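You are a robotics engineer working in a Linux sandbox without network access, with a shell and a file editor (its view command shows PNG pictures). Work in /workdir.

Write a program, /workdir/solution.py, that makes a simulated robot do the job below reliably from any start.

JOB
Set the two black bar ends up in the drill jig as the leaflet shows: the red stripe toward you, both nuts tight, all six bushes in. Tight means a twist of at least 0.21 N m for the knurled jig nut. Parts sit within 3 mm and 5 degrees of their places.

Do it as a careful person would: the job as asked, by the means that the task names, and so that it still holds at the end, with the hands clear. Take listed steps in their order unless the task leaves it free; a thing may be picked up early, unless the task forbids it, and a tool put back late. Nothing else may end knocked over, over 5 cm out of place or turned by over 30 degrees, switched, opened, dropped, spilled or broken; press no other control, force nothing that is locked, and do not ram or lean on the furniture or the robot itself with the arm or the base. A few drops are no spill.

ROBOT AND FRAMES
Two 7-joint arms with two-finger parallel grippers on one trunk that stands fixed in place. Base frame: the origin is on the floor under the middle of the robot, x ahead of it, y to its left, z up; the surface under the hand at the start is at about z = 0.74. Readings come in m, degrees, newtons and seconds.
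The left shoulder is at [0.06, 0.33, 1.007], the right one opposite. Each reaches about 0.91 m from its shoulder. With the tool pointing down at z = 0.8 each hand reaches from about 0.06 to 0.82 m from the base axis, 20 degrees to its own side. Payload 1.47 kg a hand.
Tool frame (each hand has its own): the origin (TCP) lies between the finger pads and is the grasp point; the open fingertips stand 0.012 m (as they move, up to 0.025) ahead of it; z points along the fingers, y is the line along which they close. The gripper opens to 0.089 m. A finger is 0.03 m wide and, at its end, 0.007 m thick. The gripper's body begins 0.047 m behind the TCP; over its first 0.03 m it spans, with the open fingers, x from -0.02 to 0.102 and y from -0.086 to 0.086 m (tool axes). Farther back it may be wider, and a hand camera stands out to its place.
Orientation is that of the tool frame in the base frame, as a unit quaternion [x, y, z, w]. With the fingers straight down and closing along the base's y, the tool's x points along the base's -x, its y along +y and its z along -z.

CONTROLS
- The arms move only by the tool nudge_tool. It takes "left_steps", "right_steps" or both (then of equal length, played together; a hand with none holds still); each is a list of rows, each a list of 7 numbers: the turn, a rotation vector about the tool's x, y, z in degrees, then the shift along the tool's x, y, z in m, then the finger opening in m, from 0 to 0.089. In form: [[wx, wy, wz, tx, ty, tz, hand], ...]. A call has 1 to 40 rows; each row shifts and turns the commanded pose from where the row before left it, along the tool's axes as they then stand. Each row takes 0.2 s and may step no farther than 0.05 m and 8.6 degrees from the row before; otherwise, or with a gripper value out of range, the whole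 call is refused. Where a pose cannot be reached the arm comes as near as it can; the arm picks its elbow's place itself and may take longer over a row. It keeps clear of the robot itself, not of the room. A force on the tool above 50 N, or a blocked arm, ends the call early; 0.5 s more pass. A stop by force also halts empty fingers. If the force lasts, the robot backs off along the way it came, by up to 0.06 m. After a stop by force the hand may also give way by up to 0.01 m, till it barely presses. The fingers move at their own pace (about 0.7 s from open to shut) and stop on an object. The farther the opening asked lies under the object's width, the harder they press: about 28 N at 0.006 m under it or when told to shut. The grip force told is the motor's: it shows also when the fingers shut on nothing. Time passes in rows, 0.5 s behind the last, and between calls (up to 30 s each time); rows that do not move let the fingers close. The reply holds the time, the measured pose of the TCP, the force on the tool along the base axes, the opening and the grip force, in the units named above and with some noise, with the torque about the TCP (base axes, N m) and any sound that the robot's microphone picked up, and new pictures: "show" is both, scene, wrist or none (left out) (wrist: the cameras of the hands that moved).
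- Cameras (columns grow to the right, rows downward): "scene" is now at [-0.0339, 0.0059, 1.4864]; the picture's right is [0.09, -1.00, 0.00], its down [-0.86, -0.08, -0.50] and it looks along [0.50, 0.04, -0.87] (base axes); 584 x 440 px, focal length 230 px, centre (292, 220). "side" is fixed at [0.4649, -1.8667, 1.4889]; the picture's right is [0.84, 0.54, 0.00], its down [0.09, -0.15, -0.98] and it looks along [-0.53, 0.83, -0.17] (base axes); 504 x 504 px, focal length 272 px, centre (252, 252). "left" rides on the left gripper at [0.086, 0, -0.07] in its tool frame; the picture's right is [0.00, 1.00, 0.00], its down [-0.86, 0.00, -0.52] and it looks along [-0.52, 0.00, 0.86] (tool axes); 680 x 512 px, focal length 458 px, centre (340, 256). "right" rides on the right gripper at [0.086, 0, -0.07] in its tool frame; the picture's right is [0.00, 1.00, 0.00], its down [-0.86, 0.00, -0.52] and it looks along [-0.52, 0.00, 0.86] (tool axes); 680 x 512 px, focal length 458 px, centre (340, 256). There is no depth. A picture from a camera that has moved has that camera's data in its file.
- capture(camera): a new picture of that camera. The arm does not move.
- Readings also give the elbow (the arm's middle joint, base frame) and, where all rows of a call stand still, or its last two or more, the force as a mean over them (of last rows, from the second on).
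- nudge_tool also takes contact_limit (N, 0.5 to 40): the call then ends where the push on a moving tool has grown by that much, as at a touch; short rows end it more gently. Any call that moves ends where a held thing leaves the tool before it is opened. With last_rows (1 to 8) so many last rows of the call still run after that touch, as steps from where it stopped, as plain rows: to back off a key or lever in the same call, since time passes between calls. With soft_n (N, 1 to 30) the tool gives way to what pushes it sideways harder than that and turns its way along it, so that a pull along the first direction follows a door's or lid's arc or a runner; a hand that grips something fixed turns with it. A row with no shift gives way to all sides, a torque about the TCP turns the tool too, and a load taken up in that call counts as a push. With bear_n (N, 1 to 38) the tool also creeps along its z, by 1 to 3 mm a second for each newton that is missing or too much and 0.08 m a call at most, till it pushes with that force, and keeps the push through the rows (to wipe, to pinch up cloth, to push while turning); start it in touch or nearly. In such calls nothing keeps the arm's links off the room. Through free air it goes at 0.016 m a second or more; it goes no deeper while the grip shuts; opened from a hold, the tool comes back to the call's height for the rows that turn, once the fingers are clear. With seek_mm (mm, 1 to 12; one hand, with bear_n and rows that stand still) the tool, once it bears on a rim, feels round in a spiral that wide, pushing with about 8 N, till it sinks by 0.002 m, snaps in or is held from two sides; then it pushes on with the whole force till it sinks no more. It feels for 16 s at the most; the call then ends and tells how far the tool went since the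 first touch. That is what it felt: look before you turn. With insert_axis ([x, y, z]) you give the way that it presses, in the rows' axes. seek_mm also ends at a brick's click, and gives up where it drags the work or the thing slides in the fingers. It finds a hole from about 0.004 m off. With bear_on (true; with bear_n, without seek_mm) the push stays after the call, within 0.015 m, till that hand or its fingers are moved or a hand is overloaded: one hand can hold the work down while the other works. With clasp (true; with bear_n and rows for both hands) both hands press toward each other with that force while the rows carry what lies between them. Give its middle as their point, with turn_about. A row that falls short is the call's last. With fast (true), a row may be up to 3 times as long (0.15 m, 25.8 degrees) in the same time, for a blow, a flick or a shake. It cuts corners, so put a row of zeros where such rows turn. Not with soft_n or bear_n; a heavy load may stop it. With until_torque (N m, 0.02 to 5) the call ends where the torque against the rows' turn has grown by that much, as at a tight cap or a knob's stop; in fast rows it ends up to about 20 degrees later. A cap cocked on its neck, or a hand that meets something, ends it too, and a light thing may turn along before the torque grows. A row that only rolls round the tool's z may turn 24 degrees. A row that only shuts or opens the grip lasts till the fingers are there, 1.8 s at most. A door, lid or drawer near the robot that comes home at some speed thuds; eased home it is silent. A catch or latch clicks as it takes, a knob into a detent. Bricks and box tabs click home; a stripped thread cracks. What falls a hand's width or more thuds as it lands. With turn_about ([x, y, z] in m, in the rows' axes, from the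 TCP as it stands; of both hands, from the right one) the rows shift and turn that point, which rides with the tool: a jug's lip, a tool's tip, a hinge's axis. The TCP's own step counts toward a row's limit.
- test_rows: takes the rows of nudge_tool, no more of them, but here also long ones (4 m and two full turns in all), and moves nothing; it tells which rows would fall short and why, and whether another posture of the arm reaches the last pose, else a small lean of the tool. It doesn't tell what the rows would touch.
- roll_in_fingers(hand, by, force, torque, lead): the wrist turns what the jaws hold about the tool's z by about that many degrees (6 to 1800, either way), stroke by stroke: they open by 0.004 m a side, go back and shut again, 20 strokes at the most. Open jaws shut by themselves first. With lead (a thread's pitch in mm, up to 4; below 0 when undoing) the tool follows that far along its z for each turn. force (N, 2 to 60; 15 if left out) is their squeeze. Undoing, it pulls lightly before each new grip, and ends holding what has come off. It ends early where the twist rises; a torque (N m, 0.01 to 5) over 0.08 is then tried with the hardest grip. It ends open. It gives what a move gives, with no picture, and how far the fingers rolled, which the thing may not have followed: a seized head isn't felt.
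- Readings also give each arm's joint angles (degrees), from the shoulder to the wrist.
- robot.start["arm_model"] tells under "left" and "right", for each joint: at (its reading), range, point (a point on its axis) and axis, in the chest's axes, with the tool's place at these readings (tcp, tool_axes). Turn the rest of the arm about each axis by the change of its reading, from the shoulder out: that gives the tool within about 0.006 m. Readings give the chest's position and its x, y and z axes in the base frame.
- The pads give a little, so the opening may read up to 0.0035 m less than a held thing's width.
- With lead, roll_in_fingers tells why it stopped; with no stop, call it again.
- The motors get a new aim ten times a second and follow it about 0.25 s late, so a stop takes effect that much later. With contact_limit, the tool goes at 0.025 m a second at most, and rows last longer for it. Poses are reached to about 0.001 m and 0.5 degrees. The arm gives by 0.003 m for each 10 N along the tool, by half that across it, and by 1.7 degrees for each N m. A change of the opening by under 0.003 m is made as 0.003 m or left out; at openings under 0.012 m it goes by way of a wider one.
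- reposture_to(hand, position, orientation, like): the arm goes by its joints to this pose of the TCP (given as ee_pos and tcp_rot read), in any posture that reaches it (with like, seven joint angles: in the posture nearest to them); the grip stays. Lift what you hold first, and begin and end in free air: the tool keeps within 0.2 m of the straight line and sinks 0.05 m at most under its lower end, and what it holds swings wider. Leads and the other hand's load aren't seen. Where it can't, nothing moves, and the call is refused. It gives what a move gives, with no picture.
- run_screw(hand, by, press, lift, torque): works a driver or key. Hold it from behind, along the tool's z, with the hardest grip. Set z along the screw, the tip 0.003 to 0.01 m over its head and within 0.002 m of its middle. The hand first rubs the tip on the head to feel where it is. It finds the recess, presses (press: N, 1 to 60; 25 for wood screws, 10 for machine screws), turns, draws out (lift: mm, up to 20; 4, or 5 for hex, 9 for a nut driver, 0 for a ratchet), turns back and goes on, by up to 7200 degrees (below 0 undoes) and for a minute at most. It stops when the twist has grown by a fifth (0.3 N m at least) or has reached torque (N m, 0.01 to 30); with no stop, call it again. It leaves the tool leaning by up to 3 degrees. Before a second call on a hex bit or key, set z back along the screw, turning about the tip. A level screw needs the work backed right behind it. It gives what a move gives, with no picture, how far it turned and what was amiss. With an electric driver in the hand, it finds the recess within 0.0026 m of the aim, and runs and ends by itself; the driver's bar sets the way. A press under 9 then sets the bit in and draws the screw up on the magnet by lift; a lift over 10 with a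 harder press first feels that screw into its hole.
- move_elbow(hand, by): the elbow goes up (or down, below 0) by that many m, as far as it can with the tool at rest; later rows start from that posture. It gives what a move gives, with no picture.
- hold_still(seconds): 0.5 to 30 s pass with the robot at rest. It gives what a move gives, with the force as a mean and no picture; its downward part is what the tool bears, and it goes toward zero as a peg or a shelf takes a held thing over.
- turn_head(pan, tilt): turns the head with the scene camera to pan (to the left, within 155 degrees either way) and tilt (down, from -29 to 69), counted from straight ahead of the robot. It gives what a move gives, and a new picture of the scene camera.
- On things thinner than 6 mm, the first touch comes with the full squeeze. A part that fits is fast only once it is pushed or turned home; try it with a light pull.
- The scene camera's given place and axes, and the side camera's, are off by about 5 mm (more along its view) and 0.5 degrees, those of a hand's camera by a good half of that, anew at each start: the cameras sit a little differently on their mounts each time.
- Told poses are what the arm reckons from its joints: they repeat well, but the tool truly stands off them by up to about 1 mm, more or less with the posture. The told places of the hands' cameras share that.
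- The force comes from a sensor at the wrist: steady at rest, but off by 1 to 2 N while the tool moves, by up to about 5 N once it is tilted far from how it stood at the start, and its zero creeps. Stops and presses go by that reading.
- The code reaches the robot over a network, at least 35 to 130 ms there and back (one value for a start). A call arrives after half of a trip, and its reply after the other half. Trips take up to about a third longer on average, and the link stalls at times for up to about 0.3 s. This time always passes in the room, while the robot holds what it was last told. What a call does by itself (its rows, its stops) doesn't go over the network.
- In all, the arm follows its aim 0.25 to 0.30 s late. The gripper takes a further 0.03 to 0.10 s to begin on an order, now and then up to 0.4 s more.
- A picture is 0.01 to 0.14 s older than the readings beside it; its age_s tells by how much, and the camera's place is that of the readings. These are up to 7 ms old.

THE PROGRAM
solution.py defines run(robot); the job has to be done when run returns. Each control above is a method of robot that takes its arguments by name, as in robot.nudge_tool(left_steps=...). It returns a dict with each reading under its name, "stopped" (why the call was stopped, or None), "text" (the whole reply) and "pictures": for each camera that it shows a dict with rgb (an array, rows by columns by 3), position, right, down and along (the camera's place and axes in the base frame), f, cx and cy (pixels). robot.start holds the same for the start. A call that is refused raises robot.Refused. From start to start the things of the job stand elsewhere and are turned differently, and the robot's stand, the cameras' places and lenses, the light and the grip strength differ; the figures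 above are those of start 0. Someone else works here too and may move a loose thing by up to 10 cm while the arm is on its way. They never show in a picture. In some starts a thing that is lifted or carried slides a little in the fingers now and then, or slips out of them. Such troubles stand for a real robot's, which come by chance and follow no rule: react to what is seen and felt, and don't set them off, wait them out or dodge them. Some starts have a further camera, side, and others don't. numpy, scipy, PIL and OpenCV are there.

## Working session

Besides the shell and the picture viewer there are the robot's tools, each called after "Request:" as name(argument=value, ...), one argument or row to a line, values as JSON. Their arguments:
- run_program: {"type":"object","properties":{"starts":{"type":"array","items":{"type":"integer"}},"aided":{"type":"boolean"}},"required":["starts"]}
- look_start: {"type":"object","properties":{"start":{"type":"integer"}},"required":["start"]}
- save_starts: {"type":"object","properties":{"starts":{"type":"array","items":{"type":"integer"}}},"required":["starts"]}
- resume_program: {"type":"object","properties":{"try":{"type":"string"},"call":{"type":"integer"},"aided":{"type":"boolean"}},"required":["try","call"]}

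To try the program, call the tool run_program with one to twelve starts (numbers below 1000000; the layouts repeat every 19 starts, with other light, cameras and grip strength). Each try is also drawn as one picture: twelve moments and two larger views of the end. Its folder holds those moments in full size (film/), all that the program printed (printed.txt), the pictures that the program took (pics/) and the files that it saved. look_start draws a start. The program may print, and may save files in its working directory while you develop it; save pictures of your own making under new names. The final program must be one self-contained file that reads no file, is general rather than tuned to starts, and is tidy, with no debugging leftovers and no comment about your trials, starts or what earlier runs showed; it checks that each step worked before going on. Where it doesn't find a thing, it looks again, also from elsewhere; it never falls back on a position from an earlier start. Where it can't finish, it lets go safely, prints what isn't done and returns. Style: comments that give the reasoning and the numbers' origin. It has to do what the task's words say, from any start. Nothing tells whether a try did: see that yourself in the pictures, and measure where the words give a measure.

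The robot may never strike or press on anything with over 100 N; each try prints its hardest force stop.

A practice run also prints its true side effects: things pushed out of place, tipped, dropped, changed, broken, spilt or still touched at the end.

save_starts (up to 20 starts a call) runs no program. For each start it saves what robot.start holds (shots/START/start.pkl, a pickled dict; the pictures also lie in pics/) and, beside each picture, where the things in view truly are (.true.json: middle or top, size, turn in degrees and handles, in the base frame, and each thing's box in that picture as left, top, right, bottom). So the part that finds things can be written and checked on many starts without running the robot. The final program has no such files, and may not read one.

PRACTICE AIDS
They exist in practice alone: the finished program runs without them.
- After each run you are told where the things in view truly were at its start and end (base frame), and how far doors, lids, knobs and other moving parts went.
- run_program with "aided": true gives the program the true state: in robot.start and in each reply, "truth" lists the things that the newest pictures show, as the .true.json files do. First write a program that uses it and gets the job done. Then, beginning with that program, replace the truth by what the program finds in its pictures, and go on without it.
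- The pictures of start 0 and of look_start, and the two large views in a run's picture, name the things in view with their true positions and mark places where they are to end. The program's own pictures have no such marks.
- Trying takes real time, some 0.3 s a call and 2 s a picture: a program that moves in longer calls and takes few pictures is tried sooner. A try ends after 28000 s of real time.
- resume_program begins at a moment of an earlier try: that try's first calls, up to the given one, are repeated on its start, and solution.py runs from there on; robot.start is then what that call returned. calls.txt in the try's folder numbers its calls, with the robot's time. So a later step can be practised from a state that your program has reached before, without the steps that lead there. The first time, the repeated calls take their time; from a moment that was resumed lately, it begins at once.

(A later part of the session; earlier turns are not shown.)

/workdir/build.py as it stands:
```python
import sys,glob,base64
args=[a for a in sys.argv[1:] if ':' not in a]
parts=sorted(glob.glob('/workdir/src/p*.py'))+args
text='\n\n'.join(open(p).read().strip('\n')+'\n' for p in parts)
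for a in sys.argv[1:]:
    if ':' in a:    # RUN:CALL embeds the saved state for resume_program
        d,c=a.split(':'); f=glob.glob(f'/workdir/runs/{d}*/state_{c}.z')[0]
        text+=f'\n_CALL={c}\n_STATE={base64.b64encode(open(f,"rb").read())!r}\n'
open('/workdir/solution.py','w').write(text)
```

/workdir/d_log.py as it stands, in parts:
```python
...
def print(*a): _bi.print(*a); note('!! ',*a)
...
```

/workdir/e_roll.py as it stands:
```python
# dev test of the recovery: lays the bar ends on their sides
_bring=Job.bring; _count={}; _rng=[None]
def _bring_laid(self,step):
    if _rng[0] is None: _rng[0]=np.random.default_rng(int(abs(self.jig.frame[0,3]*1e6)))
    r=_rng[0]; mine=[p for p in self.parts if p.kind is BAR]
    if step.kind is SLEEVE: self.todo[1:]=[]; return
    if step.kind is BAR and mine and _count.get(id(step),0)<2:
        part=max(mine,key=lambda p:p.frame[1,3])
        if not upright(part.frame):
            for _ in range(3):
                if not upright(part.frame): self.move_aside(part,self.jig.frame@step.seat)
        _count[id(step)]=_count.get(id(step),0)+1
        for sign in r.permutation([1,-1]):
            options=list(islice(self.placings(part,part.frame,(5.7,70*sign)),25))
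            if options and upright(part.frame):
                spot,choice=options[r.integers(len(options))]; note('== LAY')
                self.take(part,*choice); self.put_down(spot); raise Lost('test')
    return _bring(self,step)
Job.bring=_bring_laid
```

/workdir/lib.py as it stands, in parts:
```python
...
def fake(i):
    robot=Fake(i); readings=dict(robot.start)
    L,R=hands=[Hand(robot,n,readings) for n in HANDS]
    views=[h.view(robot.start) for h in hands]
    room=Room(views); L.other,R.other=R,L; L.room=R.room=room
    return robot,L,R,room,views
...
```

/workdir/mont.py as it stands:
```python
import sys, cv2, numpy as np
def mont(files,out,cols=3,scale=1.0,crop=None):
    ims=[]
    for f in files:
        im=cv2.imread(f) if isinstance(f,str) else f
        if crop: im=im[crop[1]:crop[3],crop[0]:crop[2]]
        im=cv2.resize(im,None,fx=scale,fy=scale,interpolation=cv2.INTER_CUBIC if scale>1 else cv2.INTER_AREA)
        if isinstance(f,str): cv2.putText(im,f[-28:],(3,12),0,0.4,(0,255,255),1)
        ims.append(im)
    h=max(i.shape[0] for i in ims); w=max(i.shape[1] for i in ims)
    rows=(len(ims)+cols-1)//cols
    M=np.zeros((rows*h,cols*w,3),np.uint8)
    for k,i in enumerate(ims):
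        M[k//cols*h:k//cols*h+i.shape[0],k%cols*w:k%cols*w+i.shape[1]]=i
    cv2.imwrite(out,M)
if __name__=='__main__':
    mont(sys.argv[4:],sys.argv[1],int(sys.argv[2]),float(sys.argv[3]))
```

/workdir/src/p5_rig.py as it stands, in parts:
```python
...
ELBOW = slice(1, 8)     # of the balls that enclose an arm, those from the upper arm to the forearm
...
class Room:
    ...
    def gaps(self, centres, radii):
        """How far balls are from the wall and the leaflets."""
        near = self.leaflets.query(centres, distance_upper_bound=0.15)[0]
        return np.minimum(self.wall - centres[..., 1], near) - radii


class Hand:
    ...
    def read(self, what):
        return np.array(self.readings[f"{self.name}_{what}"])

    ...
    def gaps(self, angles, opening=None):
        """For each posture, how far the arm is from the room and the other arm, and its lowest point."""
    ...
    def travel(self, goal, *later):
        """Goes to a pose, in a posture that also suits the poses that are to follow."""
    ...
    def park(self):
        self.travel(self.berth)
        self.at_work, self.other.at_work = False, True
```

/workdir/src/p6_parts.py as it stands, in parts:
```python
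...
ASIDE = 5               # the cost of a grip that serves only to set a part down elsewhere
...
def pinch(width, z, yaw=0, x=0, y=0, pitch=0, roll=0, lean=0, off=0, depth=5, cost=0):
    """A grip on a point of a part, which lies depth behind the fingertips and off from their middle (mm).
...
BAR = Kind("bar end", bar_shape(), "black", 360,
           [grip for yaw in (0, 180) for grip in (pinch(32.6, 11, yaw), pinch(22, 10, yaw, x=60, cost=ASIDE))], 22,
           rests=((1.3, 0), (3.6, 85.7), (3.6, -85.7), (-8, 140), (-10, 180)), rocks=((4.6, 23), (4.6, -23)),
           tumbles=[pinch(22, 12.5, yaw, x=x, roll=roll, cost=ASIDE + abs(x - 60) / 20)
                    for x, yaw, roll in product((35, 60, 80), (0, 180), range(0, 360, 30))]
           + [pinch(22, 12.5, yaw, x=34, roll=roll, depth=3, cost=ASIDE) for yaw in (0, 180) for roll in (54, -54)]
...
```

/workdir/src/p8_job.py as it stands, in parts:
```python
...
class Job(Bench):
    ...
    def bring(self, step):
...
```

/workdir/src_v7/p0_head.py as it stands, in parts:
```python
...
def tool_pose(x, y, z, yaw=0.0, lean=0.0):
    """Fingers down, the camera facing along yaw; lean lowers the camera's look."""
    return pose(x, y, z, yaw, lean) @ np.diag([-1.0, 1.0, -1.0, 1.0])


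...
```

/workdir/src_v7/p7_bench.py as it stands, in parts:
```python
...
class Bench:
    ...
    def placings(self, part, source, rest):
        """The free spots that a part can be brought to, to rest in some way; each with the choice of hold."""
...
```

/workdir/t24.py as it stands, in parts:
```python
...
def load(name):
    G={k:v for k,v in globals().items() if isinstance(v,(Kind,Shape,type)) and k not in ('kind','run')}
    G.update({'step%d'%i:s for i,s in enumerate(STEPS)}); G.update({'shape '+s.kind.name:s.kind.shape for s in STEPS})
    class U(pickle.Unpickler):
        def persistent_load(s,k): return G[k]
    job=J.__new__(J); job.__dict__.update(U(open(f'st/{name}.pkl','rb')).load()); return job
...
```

Request:
run_program(
  starts=[87,62,81,70,76,78],
)

```text
start 87: the program ran to its end; ended at 351 s after 180 calls; force stops 0; side effects: none; picture: runs/031_start87/film.png
truly, at the start (base frame, m): jig bridge plate middle [0.421, 0.103, 0.746], turned -93.0 degrees; jig spigot middle [0.336, 0.252, 0.77], turned -90.0 degrees; jig saddle middle [0.537, 0.214, 0.754], turned 46.0 degrees; black bar end middle [0.486, 0.318, 0.763], turned 164.0 degrees; jig sleeve middle [0.648, 0.199, 0.757], turned -133.0 degrees; thick washer middle [0.336, 0.307, 0.772], turned -90.0 degrees; large drill bush middle [0.337, 0.122, 0.762], turned -90.0 degrees; middle drill bush middle [0.337, 0.162, 0.762], turned -90.0 degrees; small drill bush middle [0.336, 0.202, 0.762], turned -90.0 degrees; jig saddle middle [0.68, 0.089, 0.754], turned -119.0 degrees; black bar end middle [0.521, -0.222, 0.763], turned -177.0 degrees; jig sleeve middle [0.665, -0.018, 0.757], turned -149.0 degrees; large drill bush middle [0.337, 0.082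, 0.762], turned -90.0 degrees; middle drill bush middle [0.337, 0.042, 0.762], turned -90.0 degrees; small drill bush middle [0.337, 0.002, 0.762], turned -90.0 degrees; knurled jig nut middle [0.526, -0.094, 0.748], turned 112.0 degrees
truly, at the end (base frame, m): jig bridge plate middle [0.421, 0.103, 0.746], turned -93.0 degrees; jig spigot middle [0.52, 0.095, 0.768], turned -120.0 degrees; jig saddle middle [0.572, 0.095, 0.766], turned 90.0 degrees; black bar end middle [0.576, 0.095, 0.794], turned 0.0 degrees; jig sleeve middle [0.648, 0.199, 0.757], turned -133.0 degrees; jig spigot middle [0.52, 0.026, 0.768], turned -51.0 degrees; jig saddle middle [0.572, 0.026, 0.766], turned -90.0 degrees; black bar end middle [0.576, 0.026, 0.794], turned 0.0 degrees; jig sleeve middle [0.665, -0.018, 0.757], turned -149.0 degrees; knurled jig nut middle [0.526, -0.094, 0.748], turned 112.0 degrees; knurled jig nut middle [0.409, -0.157, 0.748], turned -96.0 degrees; masking plug middle [0.365, -0.461, 0.758], turned -90.0 degrees; masking plug middle [0.365, -0.507, 0.758], turned -90.0 degrees; wooden spindle middle [0.44, -0.355, 0.776], turned -90.0 degrees; masking cap middle [0.365, -0.38, 0.748], turned -90.0 degrees; masking cap middle [0.365, -0.314, 0.748], turned -90.0 degrees
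Trying to put in the right spigot: the spigot has left the fingers.

start 62: the program ran to its end; ended at 510 s after 228 calls; force stops 0; side effects: none; picture: runs/031_start62/film.png
truly, at the start (base frame, m): jig bridge plate middle [0.341, 0.123, 0.746], turned -92.0 degrees; jig saddle middle [0.327, -0.016, 0.754], turned -9.0 degrees; black bar end middle [0.376, 0.368, 0.763], turned -65.0 degrees; jig sleeve middle [0.472, 0.208, 0.757], turned 116.0 degrees; jig spigot middle [0.248, -0.11, 0.77], turned -93.0 degrees; jig saddle middle [0.595, 0.02, 0.754], turned -57.0 degrees; black bar end middle [0.492, -0.163, 0.763], turned -142.0 degrees; jig sleeve middle [0.291, -0.229, 0.757], turned 84.0 degrees; knurled jig nut middle [0.504, 0.294, 0.748], turned 97.0 degrees; knurled jig nut middle [0.341, -0.076, 0.748], turned 113.0 degrees; wooden spindle middle [0.34, -0.29, 0.776], turned -90.0 degrees; jig parts block middle [0.255, 0.04, 0.757], turned -93.0 degrees; stripped bar end middle [0.486, -0.284, 0.761], turned -180.0 degrees; jig leaflet middle [0.746, 0.09, 0.873], turned -87.0 degrees; wooden spindle middle [0.34, -0.355, 0.776], turned -90.0 degrees; masking cap middle [0.265, -0.314, 0.748], turned -90.0 degrees
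truly, at the end (base frame, m): jig bridge plate middle [0.341, 0.123, 0.746], turned -92.0 degrees; jig spigot middle [0.42, 0.095, 0.768], turned -105.0 degrees; jig saddle middle [0.472, 0.025, 0.766], turned 90.0 degrees; black bar end middle [0.476, 0.095, 0.794], turned 0.0 degrees; thick washer middle [0.264, 0.244, 0.772], turned -93.0 degrees; large drill bush middle [0.256, 0.06, 0.762], turned -93.0 degrees; middle drill bush middle [0.257, 0.1, 0.762], turned -93.0 degrees; small drill bush middle [0.259, 0.14, 0.762], turned -93.0 degrees; jig spigot middle [0.42, 0.025, 0.768], turned -90.0 degrees; jig saddle middle [0.472, 0.095, 0.766], turned -90.0 degrees; black bar end middle [0.476, 0.025, 0.794], turned 0.0 degrees; jig sleeve middle [0.291, -0.229, 0.757], turned 84.0 degrees; thick washer middle [0.246, -0.165, 0.772], turned -93.0 degrees; large drill bush middle [0.254, 0.02, 0.762], turned -93.0 degrees; middle drill bush middle [0.252, -0.02, 0.762], turned -93.0 degrees; small drill bush middle [0.25, -0.06, 0.762], turned -93.0 degrees
Trying to put in the left bar end: the bar end has left the fingers.

start 81: the program ran to its end; ended at 317 s after 168 calls; force stops 0; side effects: none; picture: runs/031_start81/film.png
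truly, at the start (base frame, m): jig bridge plate middle [0.341, 0.123, 0.746], turned -92.0 degrees; jig saddle middle [0.327, -0.016, 0.754], turned -9.0 degrees; black bar end middle [0.376, 0.368, 0.763], turned -65.0 degrees; jig sleeve middle [0.471, 0.209, 0.757], turned 116.0 degrees; jig saddle middle [0.595, 0.02, 0.754], turned -57.0 degrees; black bar end middle [0.492, -0.163, 0.763], turned -142.0 degrees; knurled jig nut middle [0.504, 0.295, 0.748], turned 97.0 degrees; knurled jig nut middle [0.341, -0.076, 0.748], turned 113.0 degrees; wooden spindle middle [0.34, -0.29, 0.776], turned -90.0 degrees; stripped bar end middle [0.486, -0.284, 0.761], turned -180.0 degrees; wooden spindle middle [0.34, -0.355, 0.776], turned -90.0 degrees; stripped bar end middle [0.486, -0.35, 0.761], turned -180.0 degrees; masking cap middle [0.265, -0.38, 0.748], turned -90.0 degrees; jig parts block middle [0.255, 0.04, 0.757], turned -93.0 degrees; jig leaflet middle [0.746, 0.09, 0.873], turned -87.0 degrees
truly, at the end (base frame, m): jig bridge plate middle [0.341, 0.123, 0.746], turned -92.0 degrees; jig spigot middle [0.42, 0.095, 0.768], turned -120.0 degrees; jig saddle middle [0.472, 0.025, 0.766], turned 90.0 degrees; black bar end middle [0.476, 0.095, 0.794], turned 0.0 degrees; thick washer middle [0.264, 0.245, 0.772], turned -93.0 degrees; large drill bush middle [0.256, 0.06, 0.762], turned -93.0 degrees; middle drill bush middle [0.257, 0.1, 0.762], turned -93.0 degrees; small drill bush middle [0.259, 0.14, 0.762], turned -93.0 degrees; jig spigot middle [0.42, 0.025, 0.768], turned -90.0 degrees; jig saddle middle [0.472, 0.096, 0.766], turned -90.0 degrees; black bar end middle [0.476, 0.025, 0.794], turned 0.0 degrees; jig sleeve middle [0.291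, -0.229, 0.757], turned 84.0 degrees; thick washer middle [0.246, -0.165, 0.772], turned -93.0 degrees; large drill bush middle [0.254, 0.02, 0.762], turned -93.0 degrees; middle drill bush middle [0.252, -0.02, 0.762], turned -93.0 degrees; small drill bush middle [0.25, -0.06, 0.762], turned -93.0 degrees

start 70: the program ran to its end; ended at 356 s after 184 calls; force stops 0; side effects: none; picture: runs/031_start70/film.png
truly, at the start (base frame, m): jig bridge plate middle [0.396, -0.009, 0.746], turned -82.0 degrees; jig spigot middle [0.31, 0.219, 0.77], turned -95.0 degrees; jig saddle middle [0.454, 0.206, 0.754], turned 171.0 degrees; black bar end middle [0.465, 0.327, 0.763], turned -121.0 degrees; jig sleeve middle [0.552, 0.262, 0.757], turned -85.0 degrees; thick washer middle [0.315, 0.274, 0.772], turned -95.0 degrees; middle drill bush middle [0.303, 0.129, 0.762], turned -95.0 degrees; small drill bush middle [0.306, 0.169, 0.762], turned -95.0 degrees; jig spigot middle [0.287, -0.08, 0.77], turned -95.0 degrees; jig saddle middle [0.613, -0.082, 0.754], turned 131.0 degrees; black bar end middle [0.459, -0.203, 0.763], turned 14.0 degrees; jig sleeve middle [0.629, -0.197, 0.757], turned 108.0 degrees; thick washer middle [0.282, -0.135, 0.772], turned -95.0 degrees; knurled jig nut middle [0.623, 0.074, 0.748], turned -29.0 degrees; knurled jig nut middle [0.503, -0.106, 0.748], turned 42.0 degrees; jig parts block middle [0.298, 0.07, 0.757], turned -95.0 degrees
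truly, at the end (base frame, m): jig bridge plate middle [0.396, -0.009, 0.746], turned -82.0 degrees; jig spigot middle [0.47, 0.095, 0.768], turned -120.0 degrees; jig saddle middle [0.522, 0.095, 0.766], turned 90.0 degrees; black bar end middle [0.526, 0.095, 0.794], turned 0.0 degrees; jig sleeve middle [0.552, 0.262, 0.757], turned -85.0 degrees; thick washer middle [0.315, 0.274, 0.772], turned -94.0 degrees; jig spigot middle [0.47, 0.025, 0.768], turned -59.0 degrees; jig saddle middle [0.522, 0.025, 0.766], turned 90.0 degrees; black bar end middle [0.526, 0.025, 0.794], turned 0.0 degrees; jig sleeve middle [0.629, -0.197, 0.757], turned 108.0 degrees; thick washer middle [0.283, -0.135, 0.772], turned -94.0 degrees; large drill bush middle [0.297, 0.05, 0.762], turned -94.0 degrees; middle drill bush middle [0.294, 0.01, 0.762], turned -94.0 degrees; small drill bush middle [0.291, -0.03, 0.762], turned -94.0 degrees; knurled jig nut middle [0.641, 0.16, 0.748], turned -15.0 degrees; knurled jig nut middle [0.503, -0.106, 0.748], turned 42.0 degrees

start 76: the program ran to its end; ended at 353 s after 189 calls; force stops 0; side effects: none; picture: runs/031_start76/film.png
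truly, at the start (base frame, m): jig bridge plate middle [0.351, 0.14, 0.746], turned -101.0 degrees; jig spigot middle [0.245, 0.175, 0.77], turned -87.0 degrees; jig saddle middle [0.569, 0.058, 0.754], turned 132.0 degrees; black bar end middle [0.473, 0.349, 0.763], turned 163.0 degrees; jig sleeve middle [0.52, 0.27, 0.757], turned -100.0 degrees; jig spigot middle [0.26, -0.125, 0.77], turned -87.0 degrees; jig saddle middle [0.509, -0.048, 0.754], turned -167.0 degrees; black bar end middle [0.425, -0.118, 0.763], turned -3.0 degrees; thick washer middle [0.263, -0.18, 0.772], turned -87.0 degrees; knurled jig nut middle [0.334, 0.417, 0.748], turned -76.0 degrees; knurled jig nut middle [0.337, -0.191, 0.748], turned 20.0 degrees; jig parts block middle [0.253, 0.025, 0.757], turned -87.0 degrees; jig leaflet middle [0.733, 0.137, 0.873], turned -95.0 degrees; stripped bar end middle [0.486, -0.234, 0.761], turned -180.0 degrees; wooden spindle middle [0.34, -0.24, 0.776], turned -90.0 degrees; stripped bar end middle [0.486, -0.3, 0.761], turned -180.0 degrees
truly, at the end (base frame, m): jig bridge plate middle [0.561, 0.44, 0.746], turned 180.0 degrees; jig spigot middle [0.42, 0.145, 0.768], turned -121.0 degrees; jig saddle middle [0.472, 0.145, 0.766], turned 90.0 degrees; black bar end middle [0.476, 0.145, 0.794], turned 0.0 degrees; jig sleeve middle [0.52, 0.27, 0.757], turned -100.0 degrees; thick washer middle [0.242, 0.23, 0.772], turned -87.0 degrees; jig spigot middle [0.42, 0.075, 0.768], turned -45.0 degrees; jig saddle middle [0.472, 0.075, 0.766], turned -90.0 degrees; black bar end middle [0.475, 0.075, 0.794], turned 0.0 degrees; jig sleeve middle [0.295, 0.277, 0.757], turned 162.0 degrees; thick washer middle [0.263, -0.179, 0.772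], turned -87.0 degrees; large drill bush middle [0.254, 0.006, 0.762], turned -87.0 degrees; middle drill bush middle [0.256, -0.034, 0.762], turned -87.0 degrees; small drill bush middle [0.258, -0.074, 0.762], turned -87.0 degrees; knurled jig nut middle [0.334, 0.417, 0.748], turned -76.0 degrees; knurled jig nut middle [0.337, -0.191, 0.748], turned 20.0 degrees

start 78: the program ran to its end; ended at 304 s after 156 calls; force stops 0; side effects: none; picture: runs/031_start78/film.png
truly, at the start (base frame, m): jig bridge plate middle [0.431, 0.17, 0.746], turned -103.0 degrees; jig spigot middle [0.337, 0.363, 0.77], turned -89.0 degrees; jig saddle middle [0.441, 0.343, 0.754], turned 170.0 degrees; black bar end middle [0.607, 0.403, 0.763], turned 65.0 degrees; jig sleeve middle [0.684, 0.138, 0.757], turned -60.0 degrees; thick washer middle [0.336, 0.418, 0.772], turned -89.0 degrees; large drill bush middle [0.338, 0.233, 0.762], turned -89.0 degrees; middle drill bush middle [0.338, 0.273, 0.762], turned -89.0 degrees; small drill bush middle [0.337, 0.313, 0.762], turned -89.0 degrees; jig saddle middle [0.607, 0.012, 0.754], turned -18.0 degrees; black bar end middle [0.541, -0.068, 0.763], turned 0.0 degrees; jig sleeve middle [0.382, -0.085, 0.757], turned -49.0 degrees; large drill bush middle [0.339, 0.193, 0.762], turned -89.0 degrees; knurled jig nut middle [0.415, 0.413, 0.748], turned 170.0 degrees; knurled jig nut middle [0.442, 0.027, 0.748], turned -51.0 degrees; jig parts block middle [0.338, 0.213, 0.757], turned -89.0 degrees
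truly, at the end (base frame, m): jig bridge plate middle [0.431, 0.17, 0.746], turned -103.0 degrees; jig spigot middle [0.52, 0.195, 0.768], turned -135.0 degrees; jig saddle middle [0.572, 0.195, 0.766], turned 90.0 degrees; black bar end middle [0.576, 0.195, 0.794], turned 0.0 degrees; jig sleeve middle [0.684, 0.138, 0.757], turned -60.0 degrees; large drill bush middle [0.338, 0.233, 0.762], turned -89.0 degrees; middle drill bush middle [0.337, 0.273, 0.762], turned -89.0 degrees; jig spigot middle [0.52, 0.125, 0.768], turned -58.0 degrees; jig saddle middle [0.572, 0.125, 0.766], turned -90.0 degrees; black bar end middle [0.576, 0.125, 0.794], turned 0.0 degrees; jig sleeve middle [0.382, -0.085, 0.757], turned -49.0 degrees; thick washer middle [0.34, 0.008, 0.772], turned -89.0 degrees; large drill bush middle [0.338, 0.193, 0.762], turned -89.0 degrees; middle drill bush middle [0.339, 0.153, 0.762], turned -89.0 degrees; small drill bush middle [0.339, 0.113, 0.762], turned -89.0 degrees; knurled jig nut middle [0.442, 0.027, 0.748], turned -51.0 degrees
```

```bash
cd /workdir && grep -h TIGHT runs/031*/log.txt | awk '{print $3,$4}' | sort | uniq -c; grep -A200 'bar end has left' runs/031_start62/log.txt | grep -v '^   c' | cut -c1-170 | head -22; python3 - <<'E'
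p='e_roll.py'; s=open(p).read()
s=s.replace("""            options=list(islice(self.placings(part,part.frame,(5.7,70*sign)),25))
""","""            keep=BAR.fallen_grips; BAR.fallen_grips=[pinch(22,12.5,yaw,x=34,roll=q,depth=3,cost=ASIDE) for yaw in (0,180) for q in (20,-20)]
            options=list(islice(self.placings(part,part.frame,(6.3,55*sign)),40)); BAR.fallen_grips=keep
""")
open(p,'w').write(s)
E
cat > t37.py <<'E'
from t24 import *
exec(open('e_roll.py').read())
for L in (11,5,13,0):
    job=load(f'L{L}_bar'); job.line=''
    for i in range(3):
        try: job.bring(job.todo[0]); break
        except Lost: pass
    print(job.line)
E
python3 t37.py; python3 build.py d_log.py e_roll.py
```

```text
      1 4 6
      1 4 7
      1 4 8
!!  Trying to put in the left bar end: the bar end has left the fingers.
== free_hand
== survey
  f77 find_block block v[32, 33, 34, 35] share 0.70 moved [-0.4   0.    0.02 -0.    0.   -0.59]
  f78 refit bridge plate v[32, 33, 34, 35] share 0.70 moved [ 0.77  0.41  0.15 -0.   -0.    1.51]
  f79 refit bridge plate v[32, 33, 34, 35] share 0.24 moved [-1.    1.4  -0.02  0.   -0.    0.18]
  f80 refit bridge plate v[32, 33, 34, 35] share 0.29 moved [ 0.21  0.42 -0.    0.   -0.    1.38]
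  f81 refit sleeve v[32, 33, 34, 35] share 0.64 moved [ 0.59 -1.03  0.23 -0.   -0.    0.  ]
  f82 refit sleeve v[32, 33, 34, 35] share 0.76 moved [-1.33 -2.64 -0.09 -0.    0.   -0.  ]
  f83 refit sleeve v[32, 33, 34, 35] share 0.64 moved [ 0.59 -1.03  0.23 -0.   -0.    0.  ]
  f84 refit nut v[32, 33, 34, 35] share 0.64 moved [ 0.04 -0.85  0.33  0.    0.   -0.  ]
  f85 refit nut v[32, 33, 34, 35] share 0.71 moved [ 1.16  0.25 -0.56  0.    0.    0.  ]
  f86 refit nut v[32, 33, 34, 35] share 0.32 moved [ 3.62  2.61  0.14  0.    0.   -0.  ]
  f87 refit nut v[32, 33, 34, 35] share 0.39 moved [ 0.12  1.94 -0.02 -0.    0.    0.  ]
  f88 refit nut v[32, 33, 34, 35] share 0.64 moved [ 0.04 -0.85  0.33  0.    0.   -0.  ]
  f89 refit nut v[32, 33, 34, 35] share 0.32 moved [ 3.62  2.61  0.14  0.    0.   -0.  ]
  f90 refit nut v[32, 33, 34, 35] share 0.39 moved [ 0.12  1.94 -0.02 -0.    0.    0.  ]
  f91 refit nut v[32, 33, 34, 35] share 0.36 moved [ 1.19 -1.31  0.03 -0.   -0.   -0.  ]
  f92 refit bar end v[32, 33, 34, 35] share 0.29 moved [-0.29  0.76 -0.13 -0.   -0.   -1.41]
  f93 refit bar end v[32, 33, 34, 35] share 0.74 moved [-1.96  2.51 -0.74  0.   -0.    1.72]
  f94 refit bar end v[32, 33, 34, 35] share 0.31 moved [-1.01  0.3  -0.18  0.   -0.    1.85]
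  f95 refit bar end v[32, 33, 34, 35] share 0.34 moved [-2.2  -0.32 -0.49  0.    0.   -0.12]
 bar:lL20>(560,340 side) bar:lL6>(560,240) bar:lL20>(560,280 side) bar:lL6>(560,240) bar:l2
 bar:l2
 bar:l2
 bar:l2
```

```bash
cd /workdir && grep -B14 -A6 TIGHT runs/031*/log.txt | grep -v '  f[0-9]' | cut -c5-220 | sed 's/log.txt//' | head -30
```

```text
/031_start70/-== carry_out put in the left spigot
/031_start70/-== survey
/031_start70/-   c1 r repos  t6 [ 299.7 -420.  1149.8] F [ 0.  -0.2 -0.1] w88.8 q [-22. -40.   1. 120.   0.  99.  99.] like [-21. -40.   0. 120.  -0.  99.  99.]  
/031_start70/-   c2 l nudge2  t7 [ 397.   237.5 1047.7] F [0.1 0.1 0.4] w88.8 q3 -6  
/031_start70/:   TIGHT ball 4 6 call 2
/031_start70/-   c3 l repos  t9 [ 470.5  296.8 1080.2] F [0.3 0.  0.1] w88.8 q [ -44.  -17.   37.  112.   20.   84. -101.] like [ -49.  -18.   40.  112.   21.   84. -103.]  
/031_start70/-   c4 l nudge1 {'show': 'wrist'} t10 [ 469.9  296.9 1080.2] F [-0.1 -0.1  0. ] w88.8 q3 37  
/031_start70/-   c5 l repos  t12 [ 469.2   79.6 1080.6] F [ 0.1 -0.3 -0.3] w88.8 q [-37.  -8.  60. 104.  16.  77. -70.] like [-37.  -8.  60. 104.  17.  77. -70.]  
/031_start70/-   c6 l nudge1 {'show': 'wrist'} t12 [ 470.2   79.8 1080.2] F [ 0.2 -0.2 -0.5] w88.8 q3 60  
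/031_start70/-   c7 l repos  t17 [ 470.5  -50.  1079.9] F [0.1 0.1 0.2] w88.8 q [ 45.  25.   2.  64.  -8.  98. 136.] like [ 46.  25.   0.  64.  -7.  98. 135.]  
/031_start70/-   c8 l nudge1 {'show': 'wrist'} t18 [ 470.3  -49.9 1080.1] F [-0.1  0.2 -0.1] w88.8 q3 2  

/031_start81/-== carry_out put in the left spigot
/031_start81/-== survey
/031_start81/-   c1 r repos  t6 [ 300.1 -420.  1149.6] F [-0.1  0.4 -0.2] w88.9 q [ 15. -44. -19. 120. -13. 102. 118.] like [ 17. -44. -20. 120. -14. 102. 119.]  
/031_start81/-   c2 l nudge2  t7 [ 354.2  167.5 1095.9] F [ 0.   0.1 -0.3] w88.9 q3 2  
/031_start81/:   TIGHT ball 4 8 call 2
/031_start81/-   c3 l repos  t9 [ 470.6  297.1 1079.9] F [-0.3 -0.1 -0.1] w88.9 q [ -44.  -17.   37.  112.   20.   84. -101.] like [ -49.  -18.   40.  112.   21.   84. -103.]  
/031_start81/-   c4 l nudge1 {'show': 'wrist'} t10 [ 470.3  297.  1079.9] F [-0.1 -0.3 -0.2] w88.9 q3 37  
/031_start81/-   c5 l repos  t11 [ 469.4   79.1 1080. ] F [ 0.1 -0.3  0. ] w88.9 q [-38.  -8.  60. 104.  16.  77. -70.] like [-37.  -8.  60. 104.  17.  77. -70.]  
/031_start81/-   c6 l nudge1 {'show': 'wrist'} t12 [ 470.2   80.2 1079.8] F [-0.2 -0.3 -0.4] w88.9 q3 60  
/031_start81/-   c7 l repos  t17 [ 470.1  -50.5 1080.8] F [0.  0.6 0.3] w88.9 q [ 45.  25.   2.  64.  -8.  98. 136.] like [ 46.  25.   0.  64.  -7.  98. 135.]  
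/031_start81/-   c8 l nudge1 {'show': 'wrist'} t18 [ 470.2  -50.3 1080.5] F [ 0.4  0.3 -0.2] w88.9 q3 2  

/031_start87/-== carry_out put in the left spigot
/031_start87/-== survey
/031_start87/-   c1 r repos  t6 [ 299.7 -420.1 1150.3] F [-0.1  0.   0.2] w88.7 q [-22. -39.   1. 120.   1.  99.  99.] like [-21. -40.   0. 121.  -0.  99.  99.]  
/031_start87/-   c2 l nudge2  t7 [ 408.9  216.7 1036.2] F [-0.2 -0.2  0.1] w88.7 q3 -9  
/031_start87/:   TIGHT ball 4 7 call 2
/031_start87/-   c3 l repos  t9 [ 470.   299.6 1079.8] F [-0.6 -0.1  0. ] w88.7 q [ -45.  -17.   37.  112.   20.   84. -102.] like [ -49.  -18.   40.  112.   21.   84. -103.]  
```

Request:
run_program(
  starts=[87,81,70,76,78],
)

```text
start 87: the program ran to its end; ended at 1103 s after 426 calls; force stops 0; side effects: none; picture: runs/032_start87/film.png
truly, at the start (base frame, m): jig bridge plate middle [0.421, 0.103, 0.746], turned -93.0 degrees; jig spigot middle [0.336, 0.252, 0.77], turned -90.0 degrees; jig saddle middle [0.537, 0.214, 0.754], turned 46.0 degrees; black bar end middle [0.486, 0.318, 0.763], turned 164.0 degrees; jig sleeve middle [0.648, 0.199, 0.757], turned -133.0 degrees; thick washer middle [0.336, 0.307, 0.772], turned -90.0 degrees; large drill bush middle [0.337, 0.122, 0.762], turned -90.0 degrees; middle drill bush middle [0.337, 0.162, 0.762], turned -90.0 degrees; small drill bush middle [0.336, 0.202, 0.762], turned -90.0 degrees; jig saddle middle [0.68, 0.089, 0.754], turned -119.0 degrees; black bar end middle [0.521, -0.222, 0.763], turned -177.0 degrees; jig sleeve middle [0.665, -0.018, 0.757], turned -149.0 degrees; large drill bush middle [0.337, 0.082, 0.762], turned -90.0 degrees; middle drill bush middle [0.337, 0.042, 0.762],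 turned -90.0 degrees; small drill bush middle [0.337, 0.002, 0.762], turned -90.0 degrees; knurled jig nut middle [0.526, -0.094, 0.748], turned 112.0 degrees
truly, at the end (base frame, m): jig bridge plate middle [0.421, 0.103, 0.746], turned -93.0 degrees; jig spigot middle [0.52, 0.095, 0.768], turned -120.0 degrees; jig saddle middle [0.572, 0.096, 0.766], turned 90.0 degrees; black bar end middle [0.576, 0.096, 0.794], turned 0.0 degrees; jig sleeve middle [0.648, 0.199, 0.757], turned -133.0 degrees; large drill bush middle [0.337, 0.122, 0.762], turned -90.0 degrees; jig spigot middle [0.52, 0.025, 0.768], turned -60.0 degrees; jig saddle middle [0.572, 0.025, 0.766], turned -90.0 degrees; black bar end middle [0.576, 0.025, 0.794], turned 0.0 degrees; jig sleeve middle [0.665, -0.018, 0.757], turned -149.0 degrees; thick washer middle [0.338, -0.103, 0.772], turned -90.0 degrees; large drill bush middle [0.337, 0.082, 0.762], turned -90.0 degrees; knurled jig nut middle [0.526, -0.094, 0.748], turned 112.0 degrees; knurled jig nut middle [0.409, -0.157, 0.748], turned -96.0 degrees; masking plug middle [0.365, -0.461, 0.758], turned -90.0 degrees; masking plug middle [0.365, -0.507, 0.758], turned -90.0 degrees
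Trying to put in the left bar end: the bar end has left the fingers.
Trying to put in the left bar end: the bar end has left the fingers.
Trying to put in the right bar end: test.
Trying to put in the right bar end: the bar end has left the fingers.
Trying to put in the right bar end: the right hand was stopped: stopped in row 5 (right hand): the held thing left the tool; the commanded pose is now the measured one.

start 81: the program ran to its end; ended at 1116 s after 468 calls; force stops 0; side effects: none; picture: runs/032_start81/film.png
truly, at the start (base frame, m): jig bridge plate middle [0.341, 0.123, 0.746], turned -92.0 degrees; jig saddle middle [0.327, -0.016, 0.754], turned -9.0 degrees; black bar end middle [0.376, 0.368, 0.763], turned -65.0 degrees; jig sleeve middle [0.471, 0.209, 0.757], turned 116.0 degrees; jig saddle middle [0.595, 0.02, 0.754], turned -57.0 degrees; black bar end middle [0.492, -0.163, 0.763], turned -142.0 degrees; knurled jig nut middle [0.504, 0.295, 0.748], turned 97.0 degrees; knurled jig nut middle [0.341, -0.076, 0.748], turned 113.0 degrees; wooden spindle middle [0.34, -0.29, 0.776], turned -90.0 degrees; stripped bar end middle [0.486, -0.284, 0.761], turned -180.0 degrees; wooden spindle middle [0.34, -0.355, 0.776], turned -90.0 degrees; stripped bar end middle [0.486, -0.35, 0.761], turned -180.0 degrees; masking cap middle [0.265, -0.38, 0.748], turned -90.0 degrees; jig parts block middle [0.255, 0.04, 0.757], turned -93.0 degrees; jig leaflet middle [0.746, 0.09, 0.873], turned -87.0 degrees
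truly, at the end (base frame, m): jig bridge plate middle [0.341, 0.123, 0.746], turned -92.0 degrees; jig saddle middle [0.472, 0.025, 0.766], turned 90.0 degrees; black bar end middle [0.476, 0.095, 0.794], turned 0.0 degrees; jig sleeve middle [0.471, 0.209, 0.757], turned 116.0 degrees; thick washer middle [0.264, 0.245, 0.772], turned -93.0 degrees; large drill bush middle [0.256, 0.06, 0.762], turned -93.0 degrees; middle drill bush middle [0.257, 0.1, 0.762], turned -93.0 degrees; small drill bush middle [0.259, 0.14, 0.762], turned -93.0 degrees; jig spigot middle [0.42, 0.025, 0.768], turned -89.0 degrees; jig saddle middle [0.472, 0.095, 0.766], turned -90.0 degrees; black bar end middle [0.476, 0.025, 0.794], turned 0.0 degrees; jig sleeve middle [0.291, -0.229, 0.757], turned 84.0 degrees; thick washer middle [0.246, -0.165, 0.772], turned -93.0 degrees; large drill bush middle [0.254, 0.02, 0.762], turned -93.0 degrees; middle drill bush middle [0.252, -0.02, 0.762], turned -93.0 degrees; small drill bush middle [0.25, -0.06, 0.762], turned -93.0 degrees
Trying to put in the left saddle: the saddle isn't where it was.
Trying to put in the left bar end: test.
Trying to put in the left bar end: the bar end has left the fingers.
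Trying to put in the right bar end: test.
Trying to put in the right bar end: test.

start 70: the program ran to its end; ended at 2352 s after 1029 calls; force stops 0; side effects: none; picture: runs/032_start70/film.png
truly, at the start (base frame, m): jig bridge plate middle [0.396, -0.009, 0.746], turned -82.0 degrees; jig spigot middle [0.31, 0.219, 0.77], turned -95.0 degrees; jig saddle middle [0.454, 0.206, 0.754], turned 171.0 degrees; black bar end middle [0.465, 0.327, 0.763], turned -121.0 degrees; jig sleeve middle [0.552, 0.262, 0.757], turned -85.0 degrees; thick washer middle [0.315, 0.274, 0.772], turned -95.0 degrees; middle drill bush middle [0.303, 0.129, 0.762], turned -95.0 degrees; small drill bush middle [0.306, 0.169, 0.762], turned -95.0 degrees; jig spigot middle [0.287, -0.08, 0.77], turned -95.0 degrees; jig saddle middle [0.613, -0.082, 0.754], turned 131.0 degrees; black bar end middle [0.459, -0.203, 0.763], turned 14.0 degrees; jig sleeve middle [0.629, -0.197, 0.757], turned 108.0 degrees; thick washer middle [0.282, -0.135, 0.772], turned -95.0 degrees; knurled jig nut middle [0.623, 0.074, 0.748], turned -29.0 degrees; knurled jig nut middle [0.503, -0.106, 0.748], turned 42.0 degrees; jig parts block middle [0.298, 0.07, 0.757], turned -95.0 degrees
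truly, at the end (base frame, m): jig bridge plate middle [0.396, -0.009, 0.746], turned -82.0 degrees; jig spigot middle [0.47, 0.095, 0.768], turned -120.0 degrees; jig saddle middle [0.522, 0.095, 0.766], turned 90.0 degrees; black bar end middle [0.526, 0.095, 0.794], turned 0.0 degrees; jig sleeve middle [0.552, 0.262, 0.757], turned -85.0 degrees; thick washer middle [0.315, 0.274, 0.772], turned -95.0 degrees; large drill bush middle [0.3, 0.09, 0.762], turned -95.0 degrees; middle drill bush middle [0.303, 0.13, 0.762], turned -95.0 degrees; small drill bush middle [0.306, 0.169, 0.762], turned -95.0 degrees; jig spigot middle [0.47, 0.025, 0.768], turned -60.0 degrees; jig saddle middle [0.522, 0.025, 0.766], turned 90.0 degrees; black bar end middle [0.403, 0.242, 0.755], turned 61.0 degrees; jig sleeve middle [0.629, -0.197, 0.757], turned 108.0 degrees; thick washer middle [0.282, -0.135, 0.772], turned -95.0 degrees; large drill bush middle [0.297, 0.05, 0.762], turned -95.0 degrees; middle drill bush middle [0.294, 0.01, 0.762], turned -95.0 degrees
Trying to put in the left bar end: the bar end isn't where it was.
Trying to put in the left bar end: test.
Trying to put in the right bar end: test.
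Trying to put in the right bar end: the left arm finds no clear way to [0.39 0.22 0.91].
Trying to put in the right bar end: the left arm finds no clear way to [0.39 0.22 0.91].
Trying to put in the right bar end: the left arm finds no clear way to [0.39 0.22 0.91].
Trying to put in the right bar end: the left arm finds no clear way to [0.39 0.22 0.91].
Trying to put in the right bar end: the left arm finds no clear way to [0.39 0.22 0.91].
Trying to put in the right bar end: the left arm finds no clear way to [0.39 0.22 0.91].
Trying to put in the right bar end: the left arm finds no clear way to [0.39 0.22 0.91].
Trying to put in the right bar end: the left arm finds no clear way to [0.39 0.22 0.91].
Trying to put in the right bar end: the left arm finds no clear way to [0.39 0.22 0.91].
Giving up, since there is no way to put in the right bar end.  Not done: put in the right bar end; put in the left sleeve; put in the right sleeve; put in the bridge plate; put in the left washer; put in the right washer; put in the left nut; put in the right nut; tighten the left nut; tighten the right nut; tighten the left nut; put in the left small bush; put in the right small bush; put in the left middle bush; put in the right middle bush; put in the left large bush; put in the right large bush.

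start 76: the program ran to its end; ended at 1271 s after 503 calls; force stops 0; side effects: none; picture: runs/032_start76/film.png
truly, at the start (base frame, m): jig bridge plate middle [0.351, 0.14, 0.746], turned -101.0 degrees; jig spigot middle [0.245, 0.175, 0.77], turned -87.0 degrees; jig saddle middle [0.569, 0.058, 0.754], turned 132.0 degrees; black bar end middle [0.473, 0.349, 0.763], turned 163.0 degrees; jig sleeve middle [0.52, 0.27, 0.757], turned -100.0 degrees; jig spigot middle [0.26, -0.125, 0.77], turned -87.0 degrees; jig saddle middle [0.509, -0.048, 0.754], turned -167.0 degrees; black bar end middle [0.425, -0.118, 0.763], turned -3.0 degrees; thick washer middle [0.263, -0.18, 0.772], turned -87.0 degrees; knurled jig nut middle [0.334, 0.417, 0.748], turned -76.0 degrees; knurled jig nut middle [0.337, -0.191, 0.748], turned 20.0 degrees; jig parts block middle [0.253, 0.025, 0.757], turned -87.0 degrees; jig leaflet middle [0.733, 0.137, 0.873], turned -95.0 degrees; stripped bar end middle [0.486, -0.234, 0.761], turned -180.0 degrees; wooden spindle middle [0.34, -0.24, 0.776], turned -90.0 degrees; stripped bar end middle [0.486, -0.3, 0.761], turned -180.0 degrees
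truly, at the end (base frame, m): jig bridge plate middle [0.56, 0.441, 0.746], turned -180.0 degrees; jig saddle middle [0.472, 0.145, 0.766], turned 90.0 degrees; black bar end middle [0.476, 0.145, 0.794], turned 0.0 degrees; jig sleeve middle [0.52, 0.27, 0.757], turned -100.0 degrees; thick washer middle [0.242, 0.23, 0.772], turned -87.0 degrees; large drill bush middle [0.25, 0.046, 0.762], turned -87.0 degrees; middle drill bush middle [0.249, 0.085, 0.762], turned -87.0 degrees; small drill bush middle [0.247, 0.125, 0.762], turned -87.0 degrees; jig spigot middle [0.42, 0.075, 0.768], turned -45.0 degrees; jig saddle middle [0.472, 0.075, 0.766], turned -90.0 degrees; black bar end middle [0.476, 0.075, 0.794], turned 0.0 degrees; jig sleeve middle [0.295, 0.277, 0.757], turned 162.0 degrees; thick washer middle [0.261, -0.179, 0.772], turned -87.0 degrees; large drill bush middle [0.252, 0.006, 0.762], turned -87.0 degrees; middle drill bush middle [0.254, -0.034, 0.762], turned -87.0 degrees; small drill bush middle [0.256, -0.074, 0.762], turned -87.0 degrees
Trying to put in the right saddle: the saddle isn't where it was.
Trying to put in the left bar end: test.
Trying to put in the left bar end: test.
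Trying to put in the right bar end: test.
Trying to put in the right bar end: the bar end has left the fingers.
Trying to put in the right bar end: the bar end has left the fingers.

start 78: the program ran to its end; ended at 1230 s after 469 calls; force stops 0; side effects: none; picture: runs/032_start78/film.png
truly, at the start (base frame, m): jig bridge plate middle [0.431, 0.17, 0.746], turned -103.0 degrees; jig spigot middle [0.337, 0.363, 0.77], turned -89.0 degrees; jig saddle middle [0.441, 0.343, 0.754], turned 170.0 degrees; black bar end middle [0.607, 0.403, 0.763], turned 65.0 degrees; jig sleeve middle [0.684, 0.138, 0.757], turned -60.0 degrees; thick washer middle [0.336, 0.418, 0.772], turned -89.0 degrees; large drill bush middle [0.338, 0.233, 0.762], turned -89.0 degrees; middle drill bush middle [0.338, 0.273, 0.762], turned -89.0 degrees; small drill bush middle [0.337, 0.313, 0.762], turned -89.0 degrees; jig saddle middle [0.607, 0.012, 0.754], turned -18.0 degrees; black bar end middle [0.541, -0.068, 0.763], turned 0.0 degrees; jig sleeve middle [0.382, -0.085, 0.757], turned -49.0 degrees; large drill bush middle [0.339, 0.193, 0.762], turned -89.0 degrees; knurled jig nut middle [0.415, 0.413, 0.748], turned 170.0 degrees; knurled jig nut middle [0.442, 0.027, 0.748], turned -51.0 degrees; jig parts block middle [0.338, 0.213, 0.757], turned -89.0 degrees
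truly, at the end (base frame, m): jig bridge plate middle [0.431, 0.17, 0.746], turned -103.0 degrees; jig spigot middle [0.52, 0.195, 0.768], turned -135.0 degrees; jig saddle middle [0.572, 0.195, 0.766], turned 90.0 degrees; black bar end middle [0.576, 0.195, 0.794], turned 0.0 degrees; jig sleeve middle [0.684, 0.138, 0.757], turned -60.0 degrees; small drill bush middle [0.337, 0.313, 0.762], turned -89.0 degrees; jig spigot middle [0.52, 0.125, 0.768], turned -60.0 degrees; jig saddle middle [0.572, 0.125, 0.766], turned -90.0 degrees; black bar end middle [0.576, 0.125, 0.794], turned 0.0 degrees; thick washer middle [0.34, 0.008, 0.772], turned -89.0 degrees; large drill bush middle [0.338, 0.193, 0.762], turned -89.0 degrees; middle drill bush middle [0.339, 0.153, 0.762], turned -89.0 degrees; small drill bush middle [0.339, 0.113, 0.762], turned -89.0 degrees; knurled jig nut middle [0.442, 0.027, 0.748], turned -51.0 degrees; masking plug middle [0.365, -0.407, 0.758], turned -90.0 degrees; masking plug middle [0.365, -0.361, 0.758], turned -90.0 degrees
Trying to put in the left saddle: the saddle isn't where it was.
Trying to put in the left bar end: test.
Trying to put in the left bar end: test.
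Trying to put in the left bar end: the bar end has left the fingers.
Trying to put in the right bar end: test.
Trying to put in the right bar end: test.
```

```bash
cd /workdir && cat > t38.py <<'E'
from lib import *
for i in sorted(int(d.split('/')[-1]) for d in glob.glob('shots/*')):
    robot,L,R,room,views=fake(i); R.park(); qs=[L.angles]
    f=robot.reposture_to
    def g(**k): qs.append(np.radians(k['like'])); return f(**k)
    robot.reposture_to=g
    L.travel(tool_pose(.47,room.wall-.2,1.08,90,10))
    G=L.gaps(np.vstack([np.linspace(a,b,25) for a,b in zip(qs,qs[1:])]))[0][:,ELBOW].min(1)*1e3
    print('%d:%d[%.0f %.0f %.0f]'%(i,len(qs)-1,G[0],G.min(),G[5:].min()),end=' ')
E
python3 t38.py; echo; grep -h TIGHT runs/032*/log.txt | grep -v 'call 2$' | head
```

```text
0:1[176 139 139] 1:1[179 139 139] 2:1[13 13 54] 3:1[49 49 59] 4:1[12 12 37] 5:1[4 4 32] 6:1[4 4 20] 7:1[131 83 83] 8:1[178 162 162] 9:1[2 2 29] 10:1[134 111 111] 11:1[6 6 27] 12:1[14 14 56] 13:1[10 10 34] 14:1[182 160 160] 15:1[12 12 40] 16:1[128 80 80] 17:1[173 143 143] 18:1[148 115 115] 
   TIGHT ball 5 21 call 177
   TIGHT ball 5 22 call 178
   TIGHT ball 11 20 call 139
   TIGHT ball 11 5 call 140
   TIGHT ball 11 5 call 141
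   TIGHT ball 11 11 call 142
   TIGHT ball 11 11 call 143
   TIGHT ball 11 11 call 144
   TIGHT ball 11 21 call 145
   TIGHT ball 11 20 call 146
```

```bash
cd /workdir && ls && ls runs | tail -20 && wc -l src/*.py
```

```text
base.py
build.py
cal003.pkl
d_collect.py
d_log.py
d_servo.py
dev.py
e_drop.py
e_hem.py
e_peck.py
e_press.py
e_res.py
e_roll.py
e_slip.py
e_yaw.py
ed.py
final_v6.py
final_v7.py
geo.py
kin.py
last.py
lib.py
m_arm.py
m_grip.py
m_jig.py
m_parts.py
mc1.txt
mc_bar.txt
mont.py
o1.txt
o2.txt
pics
runs
shots
solution.py
src
src_v1
src_v2
src_v3
src_v4
src_v5
src_v6
src_v6b
src_v7
st
start0
t1.py
t10.py
t11.py
t12.py
t13.py
t14.py
t15.py
t16.py
t17.py
t18.py
t19.py
t2.py
t20.py
t21.py
t22.py
t23.py
t24.py
t25.py
t26.py
t27.py
t28.py
t29.py
t3.py
t30.py
t31.py
t32.py
t33.py
t34.py
t35.py
t36.py
t37.py
t38.py
t4.py
t5.py
t6.py
t7.py
t8.py
t9.py
t_arm.py
t_col.py
t_find.py
t_lay.py
t_room.py
t_stats.py
v
026_start89
026_start90
026_start91
026_start92
026_start93
027_start87
028_start87
029_start87
030_start87
031_start62
031_start70
031_start76
031_start78
031_start81
031_start87
032_start70
032_start76
032_start78
032_start81
032_start87
   92 src/p0_head.py
  101 src/p1_arm.py
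  251 src/p2_shapes.py
  134 src/p3_view.py
  160 src/p4_fit.py
  242 src/p5_rig.py
  296 src/p6_parts.py
  280 src/p7_bench.py
  349 src/p8_job.py
 1905 total
```

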